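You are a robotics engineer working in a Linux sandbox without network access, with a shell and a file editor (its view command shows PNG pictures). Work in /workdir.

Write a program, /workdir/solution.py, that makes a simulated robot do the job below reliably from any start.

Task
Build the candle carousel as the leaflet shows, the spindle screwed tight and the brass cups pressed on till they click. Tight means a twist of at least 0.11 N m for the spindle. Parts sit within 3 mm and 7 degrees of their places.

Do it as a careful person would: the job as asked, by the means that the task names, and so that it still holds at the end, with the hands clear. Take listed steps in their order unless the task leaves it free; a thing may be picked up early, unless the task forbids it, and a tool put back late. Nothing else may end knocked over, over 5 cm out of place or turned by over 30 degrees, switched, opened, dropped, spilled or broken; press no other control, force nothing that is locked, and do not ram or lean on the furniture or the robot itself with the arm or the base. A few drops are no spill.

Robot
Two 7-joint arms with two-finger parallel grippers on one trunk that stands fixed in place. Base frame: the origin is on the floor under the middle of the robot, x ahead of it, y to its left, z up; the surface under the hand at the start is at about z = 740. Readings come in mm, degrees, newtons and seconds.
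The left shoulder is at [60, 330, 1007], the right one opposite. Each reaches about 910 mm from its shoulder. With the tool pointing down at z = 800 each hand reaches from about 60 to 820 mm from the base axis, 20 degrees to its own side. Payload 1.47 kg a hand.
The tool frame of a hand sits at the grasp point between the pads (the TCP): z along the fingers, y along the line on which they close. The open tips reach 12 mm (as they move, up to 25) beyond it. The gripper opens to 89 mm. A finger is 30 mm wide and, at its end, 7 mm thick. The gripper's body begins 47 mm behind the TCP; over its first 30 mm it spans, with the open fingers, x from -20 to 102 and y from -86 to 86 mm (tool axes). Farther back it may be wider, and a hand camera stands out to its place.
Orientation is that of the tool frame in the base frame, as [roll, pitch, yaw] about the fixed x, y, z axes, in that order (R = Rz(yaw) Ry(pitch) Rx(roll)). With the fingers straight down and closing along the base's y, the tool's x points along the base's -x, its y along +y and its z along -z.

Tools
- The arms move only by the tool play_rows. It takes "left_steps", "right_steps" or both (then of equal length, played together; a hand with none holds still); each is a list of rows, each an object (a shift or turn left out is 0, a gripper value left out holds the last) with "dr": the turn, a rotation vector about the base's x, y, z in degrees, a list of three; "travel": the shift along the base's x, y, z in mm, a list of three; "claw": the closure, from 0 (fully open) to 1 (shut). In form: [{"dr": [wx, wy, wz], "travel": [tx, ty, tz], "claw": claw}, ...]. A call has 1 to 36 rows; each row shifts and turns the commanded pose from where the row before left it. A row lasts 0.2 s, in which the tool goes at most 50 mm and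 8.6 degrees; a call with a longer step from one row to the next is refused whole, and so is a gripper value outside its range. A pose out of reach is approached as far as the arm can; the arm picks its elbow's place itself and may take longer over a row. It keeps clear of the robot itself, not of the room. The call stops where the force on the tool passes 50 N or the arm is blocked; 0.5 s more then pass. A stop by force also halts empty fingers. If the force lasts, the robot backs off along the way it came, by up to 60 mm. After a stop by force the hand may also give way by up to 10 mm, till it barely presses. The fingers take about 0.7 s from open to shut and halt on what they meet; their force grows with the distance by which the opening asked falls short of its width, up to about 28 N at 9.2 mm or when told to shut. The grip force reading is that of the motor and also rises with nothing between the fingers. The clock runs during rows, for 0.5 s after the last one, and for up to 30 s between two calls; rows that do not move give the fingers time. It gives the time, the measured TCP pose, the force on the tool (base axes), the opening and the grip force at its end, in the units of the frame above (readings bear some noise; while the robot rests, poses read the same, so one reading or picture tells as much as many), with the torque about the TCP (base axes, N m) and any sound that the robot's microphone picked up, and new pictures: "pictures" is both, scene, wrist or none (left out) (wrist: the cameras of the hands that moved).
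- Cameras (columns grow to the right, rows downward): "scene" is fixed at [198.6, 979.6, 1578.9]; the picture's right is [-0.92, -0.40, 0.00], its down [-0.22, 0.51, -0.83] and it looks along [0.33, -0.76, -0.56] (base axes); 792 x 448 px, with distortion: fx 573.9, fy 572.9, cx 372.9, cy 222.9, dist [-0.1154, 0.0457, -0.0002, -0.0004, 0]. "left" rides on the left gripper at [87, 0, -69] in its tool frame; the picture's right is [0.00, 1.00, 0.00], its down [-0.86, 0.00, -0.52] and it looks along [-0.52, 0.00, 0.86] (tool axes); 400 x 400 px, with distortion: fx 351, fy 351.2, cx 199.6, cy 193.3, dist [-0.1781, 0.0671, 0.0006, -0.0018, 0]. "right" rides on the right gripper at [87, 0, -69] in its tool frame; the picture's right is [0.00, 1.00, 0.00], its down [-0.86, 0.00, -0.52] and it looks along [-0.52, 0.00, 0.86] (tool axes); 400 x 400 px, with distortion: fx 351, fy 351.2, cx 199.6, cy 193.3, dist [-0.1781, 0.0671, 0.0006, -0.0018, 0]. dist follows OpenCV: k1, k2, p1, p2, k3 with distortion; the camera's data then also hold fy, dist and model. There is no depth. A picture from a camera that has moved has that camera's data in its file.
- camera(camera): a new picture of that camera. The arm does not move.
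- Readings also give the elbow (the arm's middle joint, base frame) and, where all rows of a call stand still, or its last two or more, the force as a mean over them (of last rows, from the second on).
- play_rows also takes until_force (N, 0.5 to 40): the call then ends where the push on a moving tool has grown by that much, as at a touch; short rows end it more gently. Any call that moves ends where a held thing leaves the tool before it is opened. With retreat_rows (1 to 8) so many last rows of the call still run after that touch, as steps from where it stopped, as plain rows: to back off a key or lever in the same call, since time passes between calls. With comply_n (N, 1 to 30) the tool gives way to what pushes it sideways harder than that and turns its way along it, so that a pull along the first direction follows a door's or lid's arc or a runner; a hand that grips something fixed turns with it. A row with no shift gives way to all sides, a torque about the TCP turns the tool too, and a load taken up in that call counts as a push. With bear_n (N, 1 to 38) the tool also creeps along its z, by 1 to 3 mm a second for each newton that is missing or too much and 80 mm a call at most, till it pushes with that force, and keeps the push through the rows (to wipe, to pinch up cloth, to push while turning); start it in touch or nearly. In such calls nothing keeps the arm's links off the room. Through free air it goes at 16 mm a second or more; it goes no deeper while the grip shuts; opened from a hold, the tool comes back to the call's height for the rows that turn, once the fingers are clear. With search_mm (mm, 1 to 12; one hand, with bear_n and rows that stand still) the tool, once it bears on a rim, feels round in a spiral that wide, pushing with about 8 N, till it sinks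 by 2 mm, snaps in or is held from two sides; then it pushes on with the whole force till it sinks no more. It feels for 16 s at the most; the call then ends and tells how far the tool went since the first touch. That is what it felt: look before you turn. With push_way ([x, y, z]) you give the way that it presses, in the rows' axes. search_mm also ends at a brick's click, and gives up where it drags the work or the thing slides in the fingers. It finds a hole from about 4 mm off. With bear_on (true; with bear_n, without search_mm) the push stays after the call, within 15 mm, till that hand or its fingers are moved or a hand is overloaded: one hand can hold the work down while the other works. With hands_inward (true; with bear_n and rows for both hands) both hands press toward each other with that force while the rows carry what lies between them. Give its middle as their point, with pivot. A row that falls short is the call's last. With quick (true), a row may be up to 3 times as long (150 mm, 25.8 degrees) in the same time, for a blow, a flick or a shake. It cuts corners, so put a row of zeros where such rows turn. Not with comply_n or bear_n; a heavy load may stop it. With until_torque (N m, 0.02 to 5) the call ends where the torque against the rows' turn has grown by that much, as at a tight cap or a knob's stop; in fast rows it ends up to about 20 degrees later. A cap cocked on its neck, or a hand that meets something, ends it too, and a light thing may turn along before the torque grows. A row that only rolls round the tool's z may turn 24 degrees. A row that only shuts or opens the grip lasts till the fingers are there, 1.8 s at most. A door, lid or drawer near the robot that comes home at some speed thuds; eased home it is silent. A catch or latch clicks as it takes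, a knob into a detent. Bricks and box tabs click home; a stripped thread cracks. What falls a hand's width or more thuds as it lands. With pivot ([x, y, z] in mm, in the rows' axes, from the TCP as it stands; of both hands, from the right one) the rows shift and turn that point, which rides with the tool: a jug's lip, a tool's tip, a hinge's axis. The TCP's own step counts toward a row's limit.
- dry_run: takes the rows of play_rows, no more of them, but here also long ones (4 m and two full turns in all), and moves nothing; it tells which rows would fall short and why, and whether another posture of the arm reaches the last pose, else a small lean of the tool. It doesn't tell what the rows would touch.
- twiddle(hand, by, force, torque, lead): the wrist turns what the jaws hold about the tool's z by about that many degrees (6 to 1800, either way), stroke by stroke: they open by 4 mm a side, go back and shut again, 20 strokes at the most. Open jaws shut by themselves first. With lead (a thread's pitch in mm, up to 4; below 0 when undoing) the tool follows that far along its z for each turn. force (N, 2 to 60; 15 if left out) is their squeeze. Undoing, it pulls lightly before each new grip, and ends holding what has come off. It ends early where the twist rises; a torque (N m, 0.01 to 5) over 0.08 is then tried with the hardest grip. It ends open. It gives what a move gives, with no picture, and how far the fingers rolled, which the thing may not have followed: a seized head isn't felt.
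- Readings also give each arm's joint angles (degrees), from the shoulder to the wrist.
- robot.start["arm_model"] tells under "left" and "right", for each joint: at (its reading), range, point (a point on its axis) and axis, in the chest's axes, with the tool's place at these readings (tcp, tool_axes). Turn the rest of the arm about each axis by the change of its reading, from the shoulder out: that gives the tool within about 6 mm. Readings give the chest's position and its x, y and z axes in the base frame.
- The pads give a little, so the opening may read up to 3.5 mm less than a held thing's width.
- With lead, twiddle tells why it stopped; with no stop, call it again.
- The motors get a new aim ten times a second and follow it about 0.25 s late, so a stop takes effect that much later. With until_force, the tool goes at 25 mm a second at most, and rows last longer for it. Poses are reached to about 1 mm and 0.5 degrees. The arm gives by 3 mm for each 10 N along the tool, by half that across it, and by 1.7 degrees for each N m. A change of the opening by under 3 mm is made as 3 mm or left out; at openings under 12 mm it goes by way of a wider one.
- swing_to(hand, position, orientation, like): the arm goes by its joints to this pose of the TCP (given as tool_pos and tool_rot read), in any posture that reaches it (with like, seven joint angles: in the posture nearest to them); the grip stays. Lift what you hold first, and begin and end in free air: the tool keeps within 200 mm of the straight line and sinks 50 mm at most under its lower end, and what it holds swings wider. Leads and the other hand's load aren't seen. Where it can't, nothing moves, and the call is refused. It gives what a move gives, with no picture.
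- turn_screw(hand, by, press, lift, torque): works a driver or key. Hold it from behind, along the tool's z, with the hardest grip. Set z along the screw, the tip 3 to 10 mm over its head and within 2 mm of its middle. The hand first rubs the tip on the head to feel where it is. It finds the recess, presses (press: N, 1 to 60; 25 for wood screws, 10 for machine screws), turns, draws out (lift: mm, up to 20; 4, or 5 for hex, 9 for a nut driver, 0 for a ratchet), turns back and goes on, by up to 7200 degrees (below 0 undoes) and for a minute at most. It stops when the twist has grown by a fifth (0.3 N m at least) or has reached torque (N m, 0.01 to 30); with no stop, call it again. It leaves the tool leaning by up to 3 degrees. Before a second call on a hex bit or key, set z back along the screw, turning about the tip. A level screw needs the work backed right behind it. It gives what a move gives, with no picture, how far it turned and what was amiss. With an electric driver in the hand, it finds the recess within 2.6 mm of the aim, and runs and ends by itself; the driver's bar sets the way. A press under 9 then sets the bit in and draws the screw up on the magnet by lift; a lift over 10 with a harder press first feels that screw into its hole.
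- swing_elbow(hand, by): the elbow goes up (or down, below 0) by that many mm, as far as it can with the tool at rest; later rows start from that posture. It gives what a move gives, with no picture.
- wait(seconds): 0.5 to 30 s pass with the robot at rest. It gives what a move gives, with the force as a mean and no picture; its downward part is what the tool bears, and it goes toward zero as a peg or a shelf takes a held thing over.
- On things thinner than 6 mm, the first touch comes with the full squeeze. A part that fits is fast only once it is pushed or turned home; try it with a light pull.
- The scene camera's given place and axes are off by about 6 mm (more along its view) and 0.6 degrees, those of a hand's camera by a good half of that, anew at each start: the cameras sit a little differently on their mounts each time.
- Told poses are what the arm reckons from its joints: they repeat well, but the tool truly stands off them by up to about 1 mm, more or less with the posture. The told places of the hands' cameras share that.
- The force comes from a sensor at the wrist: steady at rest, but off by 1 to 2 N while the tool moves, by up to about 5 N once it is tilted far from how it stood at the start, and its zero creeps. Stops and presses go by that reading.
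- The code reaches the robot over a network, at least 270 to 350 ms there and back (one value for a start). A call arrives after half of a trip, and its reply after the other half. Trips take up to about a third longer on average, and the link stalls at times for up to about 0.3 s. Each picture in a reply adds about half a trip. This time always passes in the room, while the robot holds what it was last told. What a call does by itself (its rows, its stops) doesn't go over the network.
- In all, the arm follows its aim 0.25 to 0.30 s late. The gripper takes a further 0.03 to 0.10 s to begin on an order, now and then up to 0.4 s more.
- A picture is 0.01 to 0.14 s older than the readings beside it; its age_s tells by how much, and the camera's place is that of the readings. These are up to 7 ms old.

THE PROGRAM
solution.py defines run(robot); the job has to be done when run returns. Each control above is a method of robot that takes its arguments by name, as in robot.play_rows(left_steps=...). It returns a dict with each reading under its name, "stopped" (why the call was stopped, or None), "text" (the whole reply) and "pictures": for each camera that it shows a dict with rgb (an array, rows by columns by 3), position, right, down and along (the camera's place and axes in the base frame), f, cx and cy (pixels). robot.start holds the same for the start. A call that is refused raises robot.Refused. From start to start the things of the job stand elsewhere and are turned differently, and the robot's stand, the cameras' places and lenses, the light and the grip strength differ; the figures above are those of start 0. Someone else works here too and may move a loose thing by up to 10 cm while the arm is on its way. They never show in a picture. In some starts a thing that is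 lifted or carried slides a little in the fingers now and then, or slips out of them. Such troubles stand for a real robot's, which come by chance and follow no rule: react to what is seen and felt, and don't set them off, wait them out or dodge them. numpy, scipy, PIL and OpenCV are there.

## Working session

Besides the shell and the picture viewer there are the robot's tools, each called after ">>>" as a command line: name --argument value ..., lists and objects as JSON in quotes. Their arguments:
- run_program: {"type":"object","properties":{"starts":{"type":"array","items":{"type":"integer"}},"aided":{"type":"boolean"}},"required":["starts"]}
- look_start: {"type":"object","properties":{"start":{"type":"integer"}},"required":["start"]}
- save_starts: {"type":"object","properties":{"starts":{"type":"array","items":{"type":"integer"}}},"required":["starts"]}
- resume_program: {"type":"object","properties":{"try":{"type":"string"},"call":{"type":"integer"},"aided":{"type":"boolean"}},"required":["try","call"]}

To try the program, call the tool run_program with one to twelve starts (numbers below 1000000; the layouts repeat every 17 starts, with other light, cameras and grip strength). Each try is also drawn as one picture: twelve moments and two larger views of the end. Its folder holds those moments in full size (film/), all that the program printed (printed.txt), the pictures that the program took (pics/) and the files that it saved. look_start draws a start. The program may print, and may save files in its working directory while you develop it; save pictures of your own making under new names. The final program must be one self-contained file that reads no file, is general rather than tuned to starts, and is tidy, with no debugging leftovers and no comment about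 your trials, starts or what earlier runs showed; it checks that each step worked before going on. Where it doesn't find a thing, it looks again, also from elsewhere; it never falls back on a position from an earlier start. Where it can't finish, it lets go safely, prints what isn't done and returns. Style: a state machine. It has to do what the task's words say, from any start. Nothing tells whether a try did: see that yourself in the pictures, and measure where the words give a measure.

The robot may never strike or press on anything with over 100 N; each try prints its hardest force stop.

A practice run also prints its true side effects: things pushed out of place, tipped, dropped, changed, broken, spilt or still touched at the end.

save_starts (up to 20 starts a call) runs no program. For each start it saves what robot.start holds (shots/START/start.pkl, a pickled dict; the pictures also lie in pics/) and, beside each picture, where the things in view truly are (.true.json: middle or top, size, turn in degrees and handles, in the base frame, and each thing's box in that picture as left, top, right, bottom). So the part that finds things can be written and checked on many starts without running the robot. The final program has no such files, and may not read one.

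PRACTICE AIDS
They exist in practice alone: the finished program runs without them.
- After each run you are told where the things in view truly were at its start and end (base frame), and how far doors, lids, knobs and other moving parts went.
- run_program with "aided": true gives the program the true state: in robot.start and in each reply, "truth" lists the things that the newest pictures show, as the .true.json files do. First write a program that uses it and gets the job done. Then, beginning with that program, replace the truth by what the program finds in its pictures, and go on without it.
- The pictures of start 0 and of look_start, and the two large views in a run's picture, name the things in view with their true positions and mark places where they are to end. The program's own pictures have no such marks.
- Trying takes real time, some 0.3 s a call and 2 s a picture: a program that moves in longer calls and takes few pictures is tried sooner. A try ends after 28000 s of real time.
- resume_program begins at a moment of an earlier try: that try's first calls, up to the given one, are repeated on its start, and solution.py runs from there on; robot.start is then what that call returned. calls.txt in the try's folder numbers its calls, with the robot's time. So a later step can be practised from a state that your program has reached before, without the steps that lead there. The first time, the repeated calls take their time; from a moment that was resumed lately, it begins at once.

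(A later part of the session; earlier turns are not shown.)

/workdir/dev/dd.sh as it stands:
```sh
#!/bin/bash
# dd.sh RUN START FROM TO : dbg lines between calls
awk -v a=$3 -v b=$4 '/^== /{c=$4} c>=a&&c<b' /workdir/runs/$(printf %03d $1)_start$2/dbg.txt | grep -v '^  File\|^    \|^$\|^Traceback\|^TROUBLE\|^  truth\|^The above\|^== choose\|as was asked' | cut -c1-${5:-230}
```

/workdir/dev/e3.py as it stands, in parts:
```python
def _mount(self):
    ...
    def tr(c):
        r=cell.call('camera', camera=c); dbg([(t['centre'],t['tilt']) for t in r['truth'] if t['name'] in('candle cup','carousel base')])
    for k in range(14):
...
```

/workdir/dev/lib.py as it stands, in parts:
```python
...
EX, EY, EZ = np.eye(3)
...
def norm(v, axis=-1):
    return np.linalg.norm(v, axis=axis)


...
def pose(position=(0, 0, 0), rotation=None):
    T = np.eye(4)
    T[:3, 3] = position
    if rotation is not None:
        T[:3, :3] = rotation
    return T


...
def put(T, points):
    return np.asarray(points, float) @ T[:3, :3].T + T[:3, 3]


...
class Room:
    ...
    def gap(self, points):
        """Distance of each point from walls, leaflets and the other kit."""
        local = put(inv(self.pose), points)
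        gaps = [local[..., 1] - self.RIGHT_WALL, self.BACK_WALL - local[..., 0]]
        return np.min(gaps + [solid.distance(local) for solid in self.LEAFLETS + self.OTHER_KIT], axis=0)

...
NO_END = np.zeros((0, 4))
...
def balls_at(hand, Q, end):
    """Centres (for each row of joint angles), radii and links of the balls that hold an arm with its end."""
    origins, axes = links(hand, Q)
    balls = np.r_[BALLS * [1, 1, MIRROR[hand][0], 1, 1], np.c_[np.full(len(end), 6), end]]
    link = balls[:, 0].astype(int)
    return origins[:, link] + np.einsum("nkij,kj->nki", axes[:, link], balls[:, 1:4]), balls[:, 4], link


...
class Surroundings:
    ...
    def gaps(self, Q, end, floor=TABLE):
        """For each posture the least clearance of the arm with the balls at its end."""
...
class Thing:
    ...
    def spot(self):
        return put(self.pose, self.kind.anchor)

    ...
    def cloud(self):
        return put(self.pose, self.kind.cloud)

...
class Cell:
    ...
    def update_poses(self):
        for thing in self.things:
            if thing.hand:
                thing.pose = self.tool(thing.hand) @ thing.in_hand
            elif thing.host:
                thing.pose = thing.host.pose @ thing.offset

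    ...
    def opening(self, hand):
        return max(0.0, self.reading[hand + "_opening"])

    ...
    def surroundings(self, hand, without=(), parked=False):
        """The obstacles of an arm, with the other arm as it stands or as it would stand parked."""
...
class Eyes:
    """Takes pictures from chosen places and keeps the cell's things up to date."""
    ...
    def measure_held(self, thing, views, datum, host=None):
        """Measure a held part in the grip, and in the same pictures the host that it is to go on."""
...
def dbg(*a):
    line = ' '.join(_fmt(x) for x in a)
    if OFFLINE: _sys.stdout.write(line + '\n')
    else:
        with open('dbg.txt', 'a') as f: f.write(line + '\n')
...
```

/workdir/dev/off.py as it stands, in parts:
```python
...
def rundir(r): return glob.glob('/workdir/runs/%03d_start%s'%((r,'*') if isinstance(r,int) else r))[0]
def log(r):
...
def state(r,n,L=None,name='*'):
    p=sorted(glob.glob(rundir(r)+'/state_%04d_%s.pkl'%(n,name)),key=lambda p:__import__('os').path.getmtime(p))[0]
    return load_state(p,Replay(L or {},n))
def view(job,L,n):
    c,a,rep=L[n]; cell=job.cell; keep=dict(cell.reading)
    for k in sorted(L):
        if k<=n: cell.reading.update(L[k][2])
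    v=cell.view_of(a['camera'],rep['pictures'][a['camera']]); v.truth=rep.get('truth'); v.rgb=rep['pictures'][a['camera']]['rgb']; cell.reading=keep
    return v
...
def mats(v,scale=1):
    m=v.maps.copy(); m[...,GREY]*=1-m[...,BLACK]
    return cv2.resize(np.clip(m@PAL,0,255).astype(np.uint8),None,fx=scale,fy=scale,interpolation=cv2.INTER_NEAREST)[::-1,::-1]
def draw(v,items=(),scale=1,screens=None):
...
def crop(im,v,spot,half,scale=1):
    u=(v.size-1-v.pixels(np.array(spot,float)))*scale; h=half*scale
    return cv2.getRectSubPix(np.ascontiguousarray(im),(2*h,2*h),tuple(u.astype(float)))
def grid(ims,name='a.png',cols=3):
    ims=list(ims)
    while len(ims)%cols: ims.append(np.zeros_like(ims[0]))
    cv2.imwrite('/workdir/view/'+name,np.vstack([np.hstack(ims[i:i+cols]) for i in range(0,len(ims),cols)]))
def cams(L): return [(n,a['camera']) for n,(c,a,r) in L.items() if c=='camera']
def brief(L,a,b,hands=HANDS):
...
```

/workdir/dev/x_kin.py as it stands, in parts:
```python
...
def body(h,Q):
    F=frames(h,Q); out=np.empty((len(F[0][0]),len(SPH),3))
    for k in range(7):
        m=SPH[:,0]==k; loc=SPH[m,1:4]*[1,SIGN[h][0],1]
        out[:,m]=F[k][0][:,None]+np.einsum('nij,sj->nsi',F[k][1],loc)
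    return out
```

```bash
cd /workdir/dev; cp ../solution.py sol_021.py; python3 sm.py 21 | cut -c1-420; grep -H leant ../runs/021*/dbg.txt | cut -c1-250; grep -h -E "NO|tug|Error" cov_*.txt; wc -l cov_*
```

```text
##### 021_start17 call,t,real,cpu ('887', '1833', '2376', '299')
 base:L50 P55 (l g3 c56.6) b I73 
 candle:L358 P367 (l g5 c7.60) b A381 ... M405 t-0.35 
 vane:L795 P804 (r g228 c36.1) b H814 b A835 .... M866 t15.2  S-1.34 I874 CS879
##### 021_start19 call,t,real,cpu ('981', '1978', '2496', '287')
 spindle:L77 P81 (r g15 c31.8) !!Trouble: the right hand falls short of its aim!! R I98 b H105 b A127 . M140 t5.42 CS146 screw_in156 tighten174 tws 0.00 (0.37 0.34) I187 
 candle:L432 P438 (l g9 c14.1) b A451 .. M469 t16.0  S2.40 !!Trouble: the candle doesn't go home!! R I476 b A489 ... M510 t16.6  S2.62 !!Trouble: the candle doesn't go home!! R I517 b A530 .... M560 t17.8  S2.47 
 vane:L712 P721 (r g14 c43.0) b H731 b A752 .. M764 t13.9  S-2.57 CS771 
 vane:L844 P849 (r g187 c62.7) b H862 b A885 .. M903 t-0.88 
##### 021_start20 call,t,real,cpu ('899', '1798', '2369', '291')
 cup:L227 P236 (l g5 c9.55) b A252 ... M275 t1.80 <snap> 
 vane:L628 P636 (r g267 c70.6) b H648 b A667 .. M685 t14.0  S-2.91 
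##### 021_start21 call,t,real,cpu ('911', '1868', '2445', '314')
 candle:L301 P308 (l g5 c7.30) b A320 ... M341 t-0.36 
 vane:L471 P478 (r g28 c25.8) b H489 b A511 . b A517 .. !!Trouble: the left hand falls short of its aim!! R I535 b A543 .. M560 t-1.02 
 vane:L632 P641 (r g211 c63.7) b H655 b A680 .. M695 t-1.22 
 vane:L764 P770 (r g29 c26.5) b H778 b A796 .. M815 t14.9  S-1.80 
 vane:L822 P828 (r g82 c31.4) b H836 b A862 .. M880 t14.7  S-1.30 I888 CS894 CS901 CS905
##### 021_start22 call,t,real,cpu ('898', '1874', '2463', '305')
 cup:L248 P256 (l g5 c16.1) b A272 .... M300 t1.91 <snap> 
 vane:L600 P608 (r g180 c76.7) b H621 b A647 .. M666 t-0.42 
 vane:L672 P678 (r g0 c19.8) b A690 .. M708 t13.3  S-3.44 
##### 021_start23 call,t,real,cpu ('999', '2019', '2614', '343')
 candle:L416 P423 (l g5 c8.68) b A436 .... M466 t-0.91 
 vane:L695 P704 (r g627 c102.6) b H718 PD718 rf !!Trouble: the vane has slipped out of the fingers!! R I727 
 vane:L734 P741 (r g28 c28.3) b H752 b A783 ... M807 t-0.58 
 vane:L813 P821 tug821 {834 play_rows stopped in row 5 (right hand): the arm was blocked (forearm on something outside); the c} !!Trouble: the right hand was stopped: stopped in row 5 (right hand): the arm was blocked (f!! R I834 {835 play_rows stopped in row 2 (right hand): the arm was blocked; the commanded pose is now the measur} !!Trouble: the right hand was stopped: stopped in row 2 (right hand): the arm was blo
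 vane:L843 P850 (r g52 c69.8) b H863 b A887 .. M903 t-0.27 CS909 
##### 021_start24 call,t,real,cpu ('944', '1905', '2528', '318')
 cup:L293 P302 (l g5 c13.8) b A315 ... M339 t0.97 <snap> 
 hub:L475 P482 (r g1 c1.11) !!Trouble: the right hand shut to 0 mm on a width of 18 mm!! R I491 
 vane:L856 P862 (r g28 c33.0) b H871 b A897 .... M928 t14.1  S-3.15 I936
##### 021_start25 call,t,real,cpu ('936', '1844', '2416', '309')
 candle:L373 P381 (l g5 c8.36) b A395 .. M407 t12.7  S-0.47 
 candle:L414 P420 (l g2 c9.26) b A434 ..... M469 t0.05 CS475 
##### 021_start26 call,t,real,cpu ('917', '1836', '2466', '312')
 cup:L229 P236 (l g5 c9.46) b A252 ... M275 t1.21 <snap> 
 vane:L634 P640 (r g29 c27.9) b H651 b A675 .. M693 t14.7  S-0.95 
##### 021_start27 call,t,real,cpu ('968', '2035', '2577', '326')
 cup:L234 P242 (r g5 c12.8) !!Trouble: the right hand shut to 0 mm on a width of 23 mm!! R I252 
 candle:L455 P464 (l g5 c9.54) b A478 ... M502 t0.96 
 vane:L554 P558 (r g5 c24.9) b rf !!Trouble: the vane has slipped out of the fingers!! R I571 
 vane:L801 P807 (r g28 c28.2) b H815 rf !!Trouble: the vane has slipped out of the fingers!! R I817 
 vane:L888 P895 (r g28 c31.7) b H906 b A928 .. M946 t15.5  S-1.61 I954 CS960 CS964
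##### 021_start28 call,t,real,cpu ('1022', '2005', '2597', '347')
 cup:L191 P197 (r g5 c9.65) rf !!Trouble: the cup has slipped out of the fingers!! R I210 
 candle:L381 P389 (l g5 c6.88) b A403 ... M426 t-0.13 
 vane:L726 P733 (r g612 c111.9) !!Trouble: the right hand shut to 0 mm on a width of 21.7 mm!! R I744 CS751 
 vane:L758 P764 (r g0 c27.1) b A776 .. M793 t13.7  S-2.39 
 vane:L801 P811 (r g610 c112.4) b H821 PD821 
 vane:L888 P893 (r g580 c95.1) b H903 PD903 
 vane:L909 P915 (r g74 c27.3) b H925 rf !!Trouble: the vane has slipped out of the fingers!! R I928 CS935 
 vane:L948 P953 (l g28 c30.2) b H965 b A985 ... M1009 t-0.78 I1016
##### 021_start33 call,t,real,cpu ('966', '1923', '2534', '328')
 cup:L267 P271 (l g5 c8.92) b A287 .... M316 t3.59 <snap> 
 candle:L383 P388 (l g5 c7.87) b A403 ... M427 t-2.23 
 candle:L433 P441 (l g5 c8.10) b A453 ..... M488 t1.09 
 candle:L496 P505 (l g5 c7.67) b A516 ... M539 t-1.14 
 vane:L731 P739 (r g0 c22.5) b A750 . b H753 PD753 
 vane:L759 P766 (l g31 c29.1) !!NoWay: no free way for the left arm!! R I769 
../runs/021_start23/dbg.txt:   call 834 play_rows stopped in row 5 (right hand): the arm was blocked (forearm on something outside); the commanded pose is now the measured one (the right forearm leant on something, up to 64 N)
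../runs/021_start23/dbg.txt:   call 835 play_rows stopped in row 2 (right hand): the arm was blocked; the commanded pose is now the measured one (the right forearm leant on something, up to 20 N)
../runs/021_start23/dbg.txt:   call 836 play_rows None (the right forearm leant on something, up to 4 N)
candle 3 room [610. 145.] spot [631. 381.] att 0 head 101 near 10 reach 574 NOPICK tug 25 w22 [-45. -78.] 6s
candle 4 room [660. 245.] spot [ 649. -484.] att 0 head -11 near 10 reach 609 NOPICK tug 31 w18 [ 0. 90.] 6s
candle 8 room [610. 145.] spot [ 692. -576.] att 0 head 152 near 7 reach 678 NOPICK tug 23 w18 [-45.  78.] 9s
candle 18 room [610. 245.] spot [ 929. -338.] att 0 head 109 near 51 reach 869 NOPICK tug 31 w21 [-90.   0.] 19s
candle 23 room [660. 145.] spot [ 702. -566.] att 0 head -126 near 14 reach 684 NOPICK tug 19 w15 [-78.  45.] 32s
candle 26 room [610. 145.] spot [818. 231.] att 0 head 46 near 2 reach 764 NOPICK tug 31 w15 [-90.   0.] 18s
candle 30 room [660. 195.] spot [821. 380.] att 0 head -20 near 26 reach 763 NOPICK tug 40 w13 [-45. -78.] 29s
cup 1 room [610. 195.] spot [ 900. -288.] att 2 head 52 near 81 reach 841 NOPICK tug 24 w15 [-90.   0.] 17s
cup 4 room [660. 245.] spot [ 649. -484.] att 2 head -11 near 2 reach 609 NOPICK tug 20 w19 [ 0. 90.] 16s
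cup 8 room [660. 145.] spot [ 875. -583.] att 2 head 75 near 4 reach 853 NOPICK tug 34 w31 [-45.  78.] 17s
cup 11 room [610. 245.] spot [ 646. -456.] att 2 head 56 near 30 reach 599 NOPICK tug 21 w25 [ 0. 60.] 25s
cup 20 room [660. 245.] spot [ 899. -251.] att 2 head -128 near 79 reach 843 NOPICK tug 26 w28 [-45. -78.] 131s
cup 25 room [660. 145.] spot [821. 324.] att 1 head -62 near 43 reach 761 NOPICK tug 26 w21 [-45. -78.] 28s
spindle 10 room [660. 245.] spot [ 473. -467.] att 0 head 176 near 17 reach 436 NOPICK tug 22 w21 [ 0. 60.] 18s
spindle 14 room [610. 245.] spot [ 929. -338.] att 0 head 109 near 29 reach 869 NOPICK tug 28 w25 [-90.   0.] 19s
vane 3 room [660. 245.] spot [ 649. -484.] att 1 head -11 near 8 reach 609 pick 117 tug 28 w20 [ 0. 90.] 15s
vane 13 room [660. 145.] spot [ 829. -538.] att 0 head 8 near 24 reach 797 pick 128 tug 22 w16 [-78.  45.] 18s
vane 40 room [660. 145.] spot [827. 176.] att 1 head 58 near 13 reach 782 pick 113 tug 22 w14 [-52.  30.] 15s
vane 47 room [610. 145.] spot [503. 366.] att 1 head 166 near 8 reach 445 pick 114 tug 17 w20 [-45. -78.] 17s
vane 54 room [660. 145.] spot [762. 252.] att 0 head 133 near 21 reach 706 pick 113 tug 15 w15 [-90.   0.] 17s
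vane 57 room [660. 145.] spot [892. 361.] att 1 head -62 near 44 reach 832 NOPICK tug 37 w30 [-30. -52.] 154s
vane 59 room [660. 245.] spot [ 905. -405.] att 0 head 83 near 32 reach 848 NOPICK tug 29 w22 [-52.  30.] 117s
vane 61 room [660. 145.] spot [829.  16.] att 1 head 81 near 16 reach 830 pick 119 tug 26 w17 [-78.  45.] 51s
vane 70 room [610. 245.] spot [ 920. -214.] att 1 head 115 near 43 reach 868 pick 129 tug 32 w29 [-90.   0.] 16s
   30 cov_candle.txt
   30 cov_cup.txt
   30 cov_hub.txt
   30 cov_spindle.txt
   70 cov_vane.txt
  190 total
```

```bash
cd /workdir/dev; ./dd.sh 21 23 695 727 200 | grep -vE "refit|host|seated"; ./dd.sh 21 23 821 850 220 | grep -vE "host|seated"; python3 - <<'E'
from off import *
L=log((21,23)); brief(L,821,838)
job,st=state((21,23),821,name='tug'); c=job.cell; a=c.surroundings('right')
for n in range(826,837):
    q=np.array(L[n][2]['right_joint angles']); C,r,l=balls_at('right',q,NO_END); g=c.room.gap(C[0])-r; k=g.argmin(); print(n,a.gaps(q,NO_END).round(),'room',g[k].round(),C[0,k].round(),l[k], L[n][2]['right_elbow'])
print([(t.kind.name,t.spot.round()) for t in c.things if t.loose])
E
```

```text
== locate call 695 t 1428 real 2009 cpu 244 vane
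== pick call 704 t 1452 real 2027 cpu 247 vane
pick right 627 102.6 [8.81 34.2 -0.28 115.7 -145.6 34.7 -148.0] [0.86 -0.20 -0.48]
  before 0.96 287 0.79 (0.79 0.07)
  in [-0.57 0.20 0.88] [-0.10 -0.40 -0.40]
  shut 22.1 21.7 27.9 [0.60 -0.10 0.50]
  slide [0.00 0.00 0.00]
== bring call 718 t 1480 real 2049 cpu 251 vane
== hand_over call 718 t 1480 real 2049 cpu 251 vane
== put_down call 718 t 1480 real 2051 cpu 252 vane
   refused the vane has slipped out of the fingers None None None
<run_path>.Trouble: the vane has slipped out of the fingers
== recover call 725 t 1494 real 2067 cpu 253 vane
== pick call 821 t 1675 real 2276 cpu 284 vane
== tug call 821 t 1675 real 2278 cpu 284 vane
tug right 44.3 19.2 [-45.0 -77.9 0.00] [906.3 -274.6 774.7] [0.67 0.59 -0.46] [-12.3 85.9 33.0 35.7 42.3 29.7 -116.0]
  in [0.06 -0.47 0.04] [-0.40 -0.90 -0.70]
  pinched 2.40 [-0.40 -1.10 3.30]
  tugged [-44.9 -76.9 3.57] 2.40 [0.70 0.70 2.70]
   call 834 play_rows stopped in row 5 (right hand): the arm was blocked (forearm on something outside); the commanded pose is now the measured one (the right forearm leant on something, up to 64 N)
<run_path>.Trouble: the right hand was stopped: stopped in row 5 (right hand): the arm was blocked (forearm on something outside); the commanded pose is now the measured one
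== recover call 834 t 1711 real 2337 cpu 298 vane
== inspect call 834 t 1711 real 2337 cpu 298 vane
   call 835 play_rows stopped in row 2 (right hand): the arm was blocked; the commanded pose is now the measured one (the right forearm leant on something, up to 20 N)
<run_path>.Trouble: the right hand was stopped: stopped in row 2 (right hand): the arm was blocked; the commanded pose is now the measured one
== recover call 835 t 1713 real 2340 cpu 298 vane
== inspect call 835 t 1713 real 2340 cpu 298 vane
   call 836 play_rows None (the right forearm leant on something, up to 4 N)
== locate call 843 t 1729 real 2358 cpu 302 vane
  refit vane [876.0 -340.4 752.4] 0.96 186 0.83 4230.9
821 camera right
822 play_ r 1x{'claw': 0.7} | t1691 [856, -282, 869] F [0.0, -0.5, -0.8] o 28.8 [-2, 58, 4, 54, 14, 43, -95] 
823 swing r like [-25, 61, 36, 67, 49, 26, -120] | t1692 [869, -306, 885] F [-0.2, -0.8, -0.4] o 28.8 [-26, 62, 38, 67, 46, 25, -119] 
824 swing r like [-25, 66, 37, 65, 50, 25, -124] | t1694 [870, -307, 846] F [-0.9, -1.5, -0.1] o 28.8 [-26, 67, 39, 65, 46, 24, -122] 
825 play_ r 2x{'travel': [-0.1, -0.2, -23.2], 'dr': [-0.0, 0.1, -0.0]} | t1695 [869, -307, 799] F [-0.1, -0.8, -0.8] o 28.8 [-26, 73, 40, 62, 46, 23, -126] 
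826 play_ r 1x{'travel': [13.9, 11.3, -8.3], 'dr': [0.0, 0.0, -0.1]} | t1696 [883, -296, 790] F [-0.4, -0.8, -1.0] o 28.8 [-22, 76, 38, 55, 44, 24, -123] 
827 play_ r 1x{'travel': [0.3, 0.4, 0.9], 'dr': [0.0, -0.1, -0.0]} | t1697 [884, -296, 791] F [0.0, -1.3, -0.9] o 28.8 [-22, 76, 38, 55, 44, 24, -123] 
828 play_ r 1x{'travel': [-1.1, 0.2, -0.3], 'dr': [0.1, -0.0, -0.0]} | t1698 [883, -295, 791] F [-0.3, -1.0, -0.9] o 28.8 [-22, 76, 39, 56, 44, 24, -123] 
829 play_ r 8x{'travel': [3.0, 2.6, -2.0], 'dr': [0.0, -0.0, 0.0]} | t1701 [906, -274, 775] F [-0.4, -0.9, -0.7] o 28.8 [-13, 86, 35, 36, 40, 29, -115] 
830 play_ r 1x{'claw': 1.0} | t1702 [907, -276, 779] F [-0.4, -1.1, 3.3] o 2.4 [-13, 86, 35, 36, 40, 29, -115] 
831 play_ r 1x{'travel': [0.0, 0.0, 3.0], 'dr': [0.0, 0.0, 0.0]} | t1703 [907, -275, 779] F [0.5, -1.6, 1.4] o 2.4 [-13, 85, 35, 37, 40, 29, -115] 
832 play_ r 18x{'travel': [-2.5, -4.3, 0.0], 'dr': [0.0, 0.0, 0.0]} | t1708 [861, -352, 778] F [0.7, 0.7, 2.7] o 2.4 [-29, 74, 38, 61, 47, 27, -129] 
833 play_ r 1x{'claw': 0.7} | t1709 [861, -352, 777] F [-0.2, -1.0, -0.6] o 28.8 [-29, 74, 38, 61, 47, 27, -129] 
834 play_ r 5x{'travel': [-7.3, -6.5, 5.0], 'dr': [0.0, 0.0, 0.0]} | t1711 [833, -359, 795] F [-0.1, -0.9, -0.6] o 28.8 [-35, 69, 41, 72, 49, 26, -133] stopped in row 5 (right hand): the arm was blocked
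835 play_ r 5x{'travel': [0.1, -0.1, 21.0], 'dr': [0.0, -0.0, -0.0]} | t1713 [831, -358, 802] F [-0.1, -0.5, -0.3] o 28.8 [-36, 67, 42, 74, 50, 26, -133] stopped in row 2 (right hand): the arm was blocked
836 play_ r 4x{'travel': [-0.1, 0.3, 22.4], 'dr': [0.0, 0.0, 0.0]} | t1715 [830, -356, 891] F [0.0, -1.2, -0.6] o 28.8 [-37, 56, 41, 78, 49, 28, -124] 
837 swing r like [-21, 6, 22, 104, 26, 60, -62] | t1718 [612, -250, 1038] F [-0.6, -0.8, -0.5] o 28.8 [-25, 6, 26, 105, 25, 60, -62] 
838 swing r like [-6, -44, 3, 131, 2, 92, 0] | t1720 [312, -335, 1104] F [-0.3, 0.1, -0.5] o 28.8 [-6, -44, 3, 131, 2, 92, 0] 
826 [67.] room 69.0 [ 437. -495.  983.] 3 [345.0, -409.2, 1036.1]
827 [69.] room 70.0 [ 438. -494.  984.] 3 [346.1, -408.1, 1035.9]
828 [68.] room 68.0 [ 437. -496.  984.] 3 [345.2, -409.2, 1036.9]
829 [48.] room 103.0 [ 446. -460.  945.] 3 [355.1, -366.8, 984.1]
830 [50.] room 103.0 [ 446. -461.  948.] 3 [355.2, -367.0, 986.9]
831 [50.] room 103.0 [ 446. -461.  948.] 3 [355.0, -368.1, 988.0]
832 [29.] room 29.0 [ 416. -535.  989.] 3 [333.2, -442.8, 1046.0]
833 [29.] room 29.0 [ 416. -535.  989.] 3 [331.9, -444.0, 1045.0]
834 [8.] room 8.0 [ 398. -556. 1015.] 3 [314.0, -468.1, 1076.7]
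835 [9.] room 9.0 [ 397. -555. 1022.] 3 [312.1, -468.0, 1084.0]
836 [12.] room 12.0 [ 386. -552. 1091.] 3 [294.1, -460.8, 1136.0]
[('base', array([394.,  -9., 762.])), ('vane', array([ 921., -264.,  752.])), ('vane', array([ 753., -532.,  753.]))]
```

```bash
cd /workdir/dev; ./dd.sh 21 19 438 570 200 | grep -vE "refit|^(left|right|chest|stops|  moved)|seated|call [0-9]+ play" | head -80
```

```text
== pick call 438 t 986 real 1374 cpu 159 candle
pick left 9 14.1 [-4.71 38.3 5.09 98.7 56.3 52.3 58.0] [0.11 -0.70 -0.71]
  before 0.93 103 0.83 (0.54 3.42)
  in [0.26 0.01 0.25] [0.70 0.90 -0.70]
  shut 13.5 14 28.1 [0.60 1.20 -0.40]
  slide [0.00 0.00 0.00]
== bring call 447 t 1008 real 1404 cpu 166 candle
bring 9.86 [40.4 16.6 20.8 125.5 -31.4 80.3 -20.0] [0.11 0.70 -0.71]
== aim call 451 t 1016 real 1412 cpu 166 candle
  held candle 0.72 88 0.69 [-0.27 0.28 0.59] (0.71 0.38)
  host cup 0.54 36 [1.25 2.35 -2.19] (3.45 3.64) ([-0.00 -0.00 -0.00] [0.63 0.45 -0.58])
  aim [1.70 0.58 -1.89] 0.40
  held candle 0.70 86 0.70 [0.20 0.16 0.69] (0.73 0.58)
  host cup 0.53 38 [0.12 2.72 -1.61] (3.16 0.73) ([0.00 0.00 -0.00] [-0.53 -1.62 0.59])
  aim [-0.39 0.67 -0.11] 0.64
== mount call 469 t 1040 real 1449 cpu 170 candle
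  touch True 16.0 [0.60 -2.00 0.10] [0.80 -2.20 0.20]
  search 2.40 [-0.20 -3.00 6.70] t: 1060.6
  press 5 2.50 [0.90 -1.10 3.10] [0.19 0.11 0.14]
  press 8 2.40 [-1.30 -0.60 8.80] [0.26 0.24 0.14]
<run_path>.Trouble: the candle doesn't go home
== recover call 475 t 1066 real 1482 cpu 170 candle
== inspect call 476 t 1067 real 1483 cpu 170 candle
  host cup 0.57 28 [1.13 0.65 0.48] (1.39 2.91) ([-1.25 -0.86 0.32] [-1.22 -0.50 -0.04])
  host cup 0.62 35 [-0.59 -0.04 0.41] (0.72 1.09) ([-0.59 -0.57 -0.54] [-0.31 -0.40 -0.03])
== bring call 483 t 1080 real 1499 cpu 172 candle
bring 8.22 [50.0 15.7 10.8 125.6 -29.9 79.1 -22.0] [0.13 0.70 -0.71]
== aim call 489 t 1095 real 1515 cpu 173 candle
  held candle 0.76 93 0.69 [0.82 -0.39 -1.58] (1.82 0.69)
  host cup 0.55 36 [1.40 2.51 -2.30] (3.68 0.76) ([-0.00 -0.00 -0.00] [0.67 0.74 -0.48])
  aim [0.21 4.32 -5.38] 0.41
  held candle 0.72 89 0.73 [-0.84 -0.00 1.33] (1.57 0.96)
  host cup 0.52 34 [1.29 1.77 -2.23] (3.12 6.23) ([-0.00 0.00 -0.00] [0.57 -0.02 -0.39])
  aim [-0.38 -1.41 -0.75] 0.37
  held candle 0.77 87 0.71 [-0.91 0.02 1.35] (1.63 0.69)
  host cup 0.62 41 [1.55 3.26 -2.72] (4.52 2.76) ([0.00 -0.00 -0.00] [0.55 0.64 -0.38])
  aim [-0.49 1.13 -1.32] 0.19
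== mount call 510 t 1120 real 1547 cpu 177 candle
  touch True 16.6 [1.20 -2.30 0.50] [1.60 -2.10 0.00]
  search 2.62 [1.30 -2.70 1.40] t: 1126.0
  press 5 2.62 [-0.90 0.00 3.40] [0.29 0.15 0.15]
  press 8 2.62 [0.00 0.00 6.10] [0.20 0.20 0.20]
<run_path>.Trouble: the candle doesn't go home
== recover call 516 t 1132 real 1558 cpu 177 candle
== inspect call 517 t 1133 real 1559 cpu 177 candle
   swing dq 7.23 [55.7 8.10 -3.30 100.7 4.00 65.0 -12.4] [62.4 8.22 -10.5 100.8 5.21 65.1 -13.1]
  host cup 0.63 33 [-1.13 0.46 0.69] (1.40 16.5) ([-1.12 0.21 0.18] [0.03 -0.42 -0.16])
  host cup 0.75 42 [1.23 -0.43 0.60] (1.44 4.15) ([0.27 -0.14 -0.73] [1.37 -0.39 0.05])
== bring call 525 t 1147 real 1576 cpu 179 candle
bring 10.8 [52.3 15.4 8.52 126.3 -30.0 78.4 -22.0] [0.14 0.70 -0.70]
== aim call 530 t 1160 real 1590 cpu 180 candle
  held candle 0.79 82 0.66 [-0.69 -0.12 2.72] (2.81 0.53)
  host cup 0.62 40 [1.52 2.94 -2.55] (4.17 1.55) ([0.00 -0.00 -0.00] [0.59 0.85 -0.15])
  aim [0.11 2.73 -3.81] 0.22
  held candle 0.72 88 0.69 [-0.60 0.36 0.56] (0.90 0.44)
  host cup 0.52 34 [1.23 1.26 -2.11] (2.75 8.93) ([-0.00 0.00 -0.00] [0.49 -0.51 -1.63])
  aim [-0.78 -1.50 1.49] 0.29
  held candle 0.78 91 0.70 [-0.18 -0.34 -0.09] (0.40 0.42)
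  host cup 0.66 45 [1.45 3.30 -2.64] (4.47 1.35) ([-0.00 -0.00 -0.00] [0.46 0.39 -0.41])
  aim [0.34 2.20 -0.34] 0.44
  held candle 0.72 88 0.69 [-0.84 0.02 2.10] (2.26 0.45)
  host cup 0.65 45 [1.46 2.12 -2.47] (3.57 2.39) ([-0.00 -0.00 -0.00] [0.63 1.41 -0.62])
  aim [0.04 0.85 -0.56] 0.36
== mount call 560 t 1197 real 1640 cpu 185 candle
  touch True 17.8 [1.40 -2.00 0.60] [1.40 -1.90 0.00]
  search 2.47 [1.50 -1.80 0.80] t: 1206.3
  press 5 2.47 [-0.60 0.60 3.60] [0.22 0.15 0.16]
  press 8 2.47 [-1.60 -0.40 5.90] [0.18 0.23 0.16]
  host cup 0.46 19 [0.19 0.59 -0.90] (1.09 2.15) ([0.22 0.35 -0.95] [1.14 -0.13 -1.41])
== locate call 569 t 1213 real 1660 cpu 186 hub
```

```bash
cd /workdir/dev; cat > t12.py <<'E'
from off import *
L=log((21,19)); job,st=state((21,19),451,L,name='aim'); cell=job.cell
print([x for x in cams(L) if 451<x[0]<470])
keep=[]
orig=Eyes.fit_with_host
def hook(self,body,thing,host,views,datum=None):
    T0=host.pose.copy(); r=orig(self,body,thing,host,views,datum)
    for v in views:
        for T in (T0,host.pose):
            keep.append(crop(draw(v,[(host.kind.solids,T),(thing.kind.solids,body.pose)],4),v,host.spot+EZ*15,50,4))
        keep.append(crop(mats(v,4),v,host.spot+EZ*15,50,4))
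    raise Diverged
Eyes.fit_with_host=hook
try: st()
except Diverged as e: print(e)
grid(keep)
E
python3 t12.py
```

```text
[(454, 'right'), (455, 'left'), (460, 'left'), (461, 'right')]
  held candle 0.72 88 0.69 [-0.27 0.28 0.59] (0.71 0.38)
  host cup 0.54 36 [1.25 2.35 -2.19] (3.45 3.64) ([-0.00 -0.00 -0.00] [0.63 0.45 -0.58])
```

View /workdir/view/a.png

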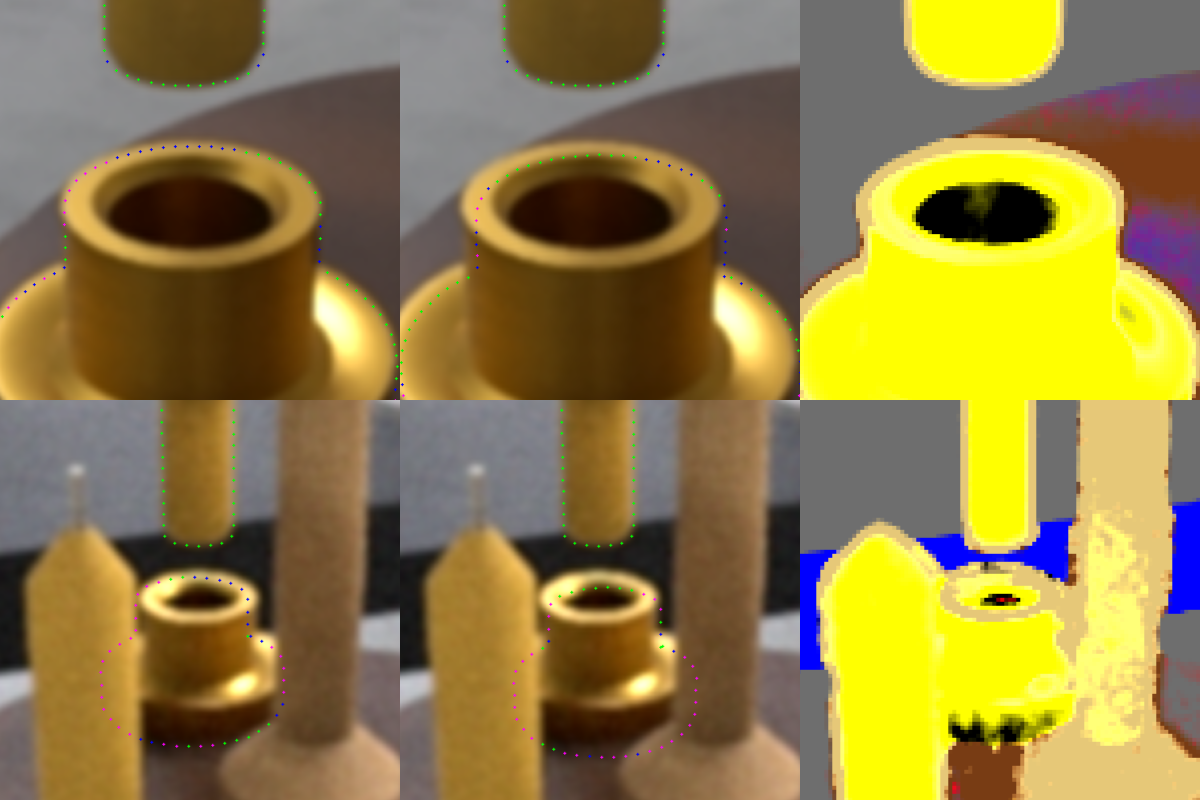

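```bash
cd /workdir/dev; F='host|seated|^(left|right|chest|stops|  moved)'; ./dd.sh 21 27 242 262 130 | grep -vE "$F" | head -14; ./dd.sh 21 24 482 500 130 | grep -vE "$F" | head -14;  ./dd.sh 21 19 81 98 170 | grep -vE "$F"; ./dd.sh 21 21 511 535 170 | grep -vE "$F"; ./dd.sh 21 33 739 775 170 | grep -vE "$F|refit"; python3 - <<'E'
from off import *
L=log((21,19)); brief(L,90,97); L=log((21,21)); brief(L,527,534)
E
```

```text
== pick call 242 t 659 real 967 cpu 110 cup
pick right 5 12.8 [22.0 55.3 0.29 70.9 -16.1 37.1 -140.0] [0.34 -0.04 -0.94]
  before 0.82 130 0.67 (0.38 5.56)
  in [0.22 0.13 -0.63] [0.50 -0.30 0.00]
  shut 0.00 23 22.1 [0.40 -0.20 0.20]
<run_path>.Trouble: the right hand shut to 0 mm on a width of 23 mm
== recover call 250 t 678 real 996 cpu 114 cup
== inspect call 252 t 681 real 998 cpu 114 cup
   swing dq 6.48 [21.0 6.20 14.0 114.3 8.30 59.0 90.3] [27.2 6.21 7.52 114.2 9.20 59.3 90.0]
   swing dq 14.3 [24.4 2.00 26.6 109.7 -1.10 49.2 -53.2] [38.5 1.75 12.3 110.0 -0.40 48.8 -53.5]
== locate call 260 t 698 real 1015 cpu 116 cup
  refit candle [660.8 97.4 778.7] 1.00 20 0.90 341.2
  refit cup [760.6 9.11 749.7] 0.89 80 0.69 2314.1
  refit cup [755.7 -73.6 749.7] 0.00 0 -1.00 2248.2
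== pick call 482 t 1041 real 1511 cpu 176 hub
pick right 1 1.11 [22.3 6.36 -3.07 138.3 0.77 35.3 -144.0] [0.00 0.00 -1.00]
  before 1.00 450 0.92 (0.83 0.02)
  in [-0.23 -0.50 0.23] [0.00 -0.10 -0.10]
  shut 0.00 18 22.7 [-0.30 -0.10 0.10]
<run_path>.Trouble: the right hand shut to 0 mm on a width of 18 mm
== recover call 489 t 1057 real 1522 cpu 177 hub
== inspect call 491 t 1060 real 1524 cpu 177 hub
   swing dq 7.93 [30.4 5.00 -1.60 115.0 -20.8 53.7 -80.7] [38.1 5.09 -9.53 115.0 -19.9 53.7 -81.4]
   swing dq 6.70 [30.6 -5.00 -3.10 125.8 9.60 59.7 82.9] [23.9 -4.82 3.36 125.5 10.4 60.2 82.0]
== locate call 497 t 1072 real 1539 cpu 180 hub
  refit hub [458.5 -190.6 774.8] 0.00 1 -0.62 14589.9
  search hub [402.9 -209.8 755.0] 167 ([387.2 -190.8 774.8] 0.99 244 0.82)
== pick call 81 t 201 real 403 cpu 57 spindle
pick right 15 31.8 [9.75 71.8 6.12 45.7 41.7 53.8 -84.0] [0.12 0.65 -0.75]
  before 0.97 378 0.99 (1.53 0.97)
  in [0.64 0.09 -0.76] [0.20 0.80 -0.30]
  shut 14.0 14 27.7 [0.20 0.40 0.20]
  slide [15.0 26.0 0.00]
<run_path>.Trouble: the right hand falls short of its aim
== recover call 97 t 233 real 443 cpu 62 spindle
== aim call 511 t 1127 real 1565 cpu 197 vane
  held vane 0.96 224 0.26 [-0.25 -0.31 0.70] (0.80 0.09)
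  aim [8.29 13.7 -22.3] 28.4
== bring call 515 t 1132 real 1580 cpu 200 vane
bring 8.58 [8.65 -11.0 23.0 121.1 4.52 69.4 22.0] [-0.01 0.00 -1.00]
== aim call 517 t 1140 real 1585 cpu 200 vane
  held vane 0.96 222 0.41 [0.18 -0.11 0.17] (0.27 0.28)
  aim [0.06 0.72 -22.0] 0.46
  held vane 0.96 213 0.38 [0.03 0.08 0.59] (0.60 0.31)
  aim [-0.05 -0.11 0.25] 0.24
<run_path>.Trouble: the left hand falls short of its aim
== recover call 534 t 1163 real 1620 cpu 204 vane
== pick call 739 t 1490 real 2060 cpu 252 vane
pick right 0 22.5 [1.53 63.1 -1.50 48.6 1.60 65.8 0.00] [0.05 0.00 -1.00]
  before 0.94 189 0.77 (0.83 0.25)
  in [-0.11 0.24 -0.35] [0.10 -1.20 1.40]
  shut 4.10 4 25.6 [0.00 -3.50 1.70]
  slide [0.00 0.00 0.00]
== bring call 746 t 1504 real 2072 cpu 253 vane
bring 10.00 [36.4 -11.1 4.20 122.0 0.62 69.1 -2.00] [0.00 -0.00 -1.00]
== aim call 750 t 1511 real 2080 cpu 254 vane
  held vane 0.78 73 0.86 [-9.61 -0.44 -2.23] (9.87 35.7)
  aim [-3.48 0.45 -20.9] 35.4
== bring call 753 t 1516 real 2089 cpu 256 vane
== hand_over call 753 t 1516 real 2089 cpu 256 vane
== put_down call 753 t 1516 real 2090 cpu 257 vane
  lowered -0.45 [-0.10 -1.10 1.90]
== locate call 759 t 1531 real 2104 cpu 257 vane
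  search vane [365.7 -321.3 755.0] 122 ([370.8 -318.3 753.7] 0.95 186 0.81)
  search vane [249.7 -348.7 755.0] 8 None
== pick call 766 t 1542 real 2116 cpu 259 vane
pick left 31 29.1 [66.8 46.2 -2.14 92.1 -55.7 17.1 -40.0] [0.45 -0.36 -0.82]
<run_path>.NoWay: no free way for the left arm
== recover call 769 t 1558 real 2154 cpu 272 vane
== inspect call 769 t 1558 real 2154 cpu 272 vane
== locate call 774 t 1570 real 2172 cpu 276 vane
90 play_ r 1x{'travel': [-0.4, -0.5, -0.3], 'dr': [-0.1, 0.2, -0.1]} | t222 [779, -73, 799] F [0.2, 0.4, 0.0] o 25.7 [7, 66, 8, 53, 40, 54, -85] 
91 play_ r 1x{'travel': [0.4, 0.2, 1.2], 'dr': [0.0, -0.2, -0.1]} | t223 [779, -72, 800] F [0.3, 0.5, 0.0] o 25.7 [7, 65, 8, 54, 41, 53, -86] 
92 play_ r 7x{'travel': [0.6, 3.2, -3.7], 'dr': [-0.0, 0.0, 0.0]} | t226 [784, -50, 775] F [0.2, 0.8, -0.3] o 25.7 [9, 72, 8, 45, 39, 54, -83] 
93 play_ r 1x{'claw': 1.0} | t227 [783, -50, 775] F [0.2, 0.4, 0.2] o 14.0 [9, 72, 8, 46, 39, 54, -83] 
94 play_ r 8x{'travel': [1.9, 3.2, 0.2], 'dr': [0.0, 0.0, 0.0]} | t229 [794, -30, 776] F [-0.2, 0.6, -0.7] o 14.0 [12, 85, 9, 22, 34, 61, -75] 
95 play_ r 2x{'travel': [2.1, 3.3, 0.4], 'dr': [0.1, 0.1, -0.0]} | t230 [794, -29, 776] F [0.0, 0.6, -0.1] o 14.0 [12, 85, 9, 22, 33, 61, -75] 
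96 play_ r 2x{'travel': [2.1, 2.6, 0.6], 'dr': [0.1, 0.1, -0.0]} | t232 [794, -27, 777] F [0.2, 0.5, -0.3] o 14.0 [12, 85, 10, 22, 33, 61, -75] 
97 play_ r 2x{'travel': [2.4, 1.8, 0.0], 'dr': [0.1, 0.1, -0.0]} | t233 [793, -26, 777] F [0.3, 0.3, -0.6] o 14.0 [11, 85, 12, 23, 31, 60, -74] 
527 play_ l 1x{'travel': [0.1, -0.3, 0.2], 'dr': [0.2, 0.2, 0.0]} | t1155 [413, 98, 1038] F [-0.3, 0.1, -0.5] o 4.0 [8, -11, 24, 116, 4, 75, 23] 
528 play_ l 1x{'travel': [-0.2, 0.3, 0.0], 'dr': [-0.3, -0.1, -0.5]} | t1156 [413, 98, 1038] F [-0.3, 0.1, -0.7] o 4.0 [8, -12, 23, 117, 5, 74, 22] 
529 play_ l 1x{'travel': [-0.1, 0.4, 0.0], 'dr': [0.2, 0.2, 0.2]} | t1157 [412, 99, 1038] F [-0.4, 0.0, -0.3] o 4.0 [8, -12, 23, 116, 4, 75, 22] 
530 play_ l 1x{'travel': [0.3, -0.4, 0.1], 'dr': [-0.3, -0.1, 0.2]} | t1158 [413, 99, 1038] F [-0.2, 0.0, -0.5] o 4.0 [8, -12, 23, 116, 5, 75, 22] 
531 play_ l 3x{'travel': [-0.1, -0.3, -2.9], 'dr': [0.1, -0.1, -0.1]} | t1160 [412, 98, 1029] F [-0.6, -0.1, -0.5] o 4.0 [8, -11, 24, 118, 4, 74, 22] 
532 play_ l 1x{'travel': [0.2, 0.7, -0.3], 'dr': [-0.4, 0.0, 0.1]} | t1161 [413, 98, 1029] F [-0.7, 0.1, -0.2] o 4.0 [8, -12, 23, 118, 5, 73, 22] 
533 play_ l 1x{'travel': [-0.5, -0.1, -0.3], 'dr': [0.1, 0.3, 0.1]} | t1162 [413, 98, 1029] F [-0.3, 0.2, -0.5] o 4.0 [8, -11, 23, 117, 5, 74, 22] 
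534 play_ l 1x{'travel': [-0.6, 0.2, -0.3], 'dr': [-0.1, -0.3, 0.1]} | t1163 [411, 99, 1028] F [-0.4, 0.1, -0.5] o 4.0 [8, -12, 23, 118, 5, 73, 22] 
```

```bash
cd /workdir/dev; cat > ev.py <<'E'
# ev.py KIND : error of (held part - host) in aims of aided run 020
from off import *
import sys,io,contextlib
name=sys.argv[1]; errs=[]
NM={'candle':('beeswax','candle cup'),'cup':('candle cup','carousel base'),'vane':('rotor vane','rotor hub'),'hub':('rotor hub','spindle')}[name]
for s in (1,3,5,6,7,11,12,13,14,15,16):
    L=log((20,s)); lines=open(rundir((20,s))+'/dbg.txt').read().split('\n')
    for l in lines:
        if l.startswith('== aim') and l.endswith(name):
            n=int(l.split()[3]); job,st=state((20,s),n,L,name='aim'); cell=job.cell; thing=job.thing; host=job.seat[0]
            end=n+1
            while L[end][0]!='camera': end+=1
            pairs=[]; k=end
            while k<end+45 and k+1 in L and len(pairs)<2:
                if L[k][0]=='camera' and L[k+1][0]=='camera': pairs.append((k,k+1)); k+=1
                k+=1
            for a,b in pairs:
                for k in range(n,b+1): cell.reading.update(L[k][2])
                if cell.opening(thing.hand)>thing.grasp.width+4: break
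                cell.update_poses(); views=sorted([view(job,L,a),view(job,L,b)],key=lambda v:v.name!=thing.hand)
                try:
                    with contextlib.redirect_stdout(io.StringIO()): ok=job.eyes.measure_held(thing,views,views[0],host)
                except Trouble: ok=False
                tr=[t for v in views for t in v.truth]
                def near(nm,p): 
                    c=[np.array(t['centre']) for t in tr if t['name'].startswith(nm)]
                    return min(c,key=lambda x:norm(x-p)) if c else None
                mid=lambda t: put(t.pose,(t.kind.cloud.min(0)+t.kind.cloud.max(0))/2)
                A,B=near(NM[0],mid(thing)),near(NM[1],mid(host))
                if ok and A is not None and B is not None: errs.append(np.r_[(mid(thing)-mid(host))-(A-B),s,a])
                else: print('fail',s,a)
    del L
E=np.array(errs); E[:,2]-=np.median(E[:,2]); d=norm(E[:,:2])
print(len(E),'xy median %.2f p90 %.2f max %.2f'%(np.median(d),np.percentile(d,90),d.max()),'z p90 %.2f max %.2f'%(np.percentile(abs(E[:,2]),90),abs(E[:,2]).max())); print(E[np.argsort(-d)[:5]].round(1))
E
time python3 ev.py candle; python3 - <<'E'
from off import *
L=log((20,5)); print([t for t in L[cams(L)[-1][0]][2]['truth']][:2])
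E
```

```text
63 xy median 0.70 p90 1.06 max 1.57 z p90 0.79 max 2.09
[[-4.00e-01  1.50e+00  1.00e-01  6.00e+00  4.59e+02]
 [-1.40e+00  3.00e-01  3.00e-01  1.40e+01  4.83e+02]
 [-1.30e+00  5.00e-01  1.00e-01  1.40e+01  4.89e+02]
 [-1.20e+00 -2.00e-01  1.00e-01  1.60e+01  4.26e+02]
 [-1.20e+00 -2.00e-01 -2.00e-01  1.20e+01  3.65e+02]]
[{'name': 'carousel base', 'centre': [383.0, 127.0, 756.0], 'size': [170.0, 170.0, 33.0], 'yaw': -173.0, 'tilt': 0, 'foot_top_z': [740.0, 773.0]}, {'name': 'beeswax candle', 'centre': [332.0, 148.0, 804.0], 'size': [14.0, 14.0, 65.0], 'yaw': 141.0, 'tilt': 0, 'foot_top_z': [771.0, 836.0]}]
real	0m54.136s
user	1m22.945s
sys	0m1.428s
```

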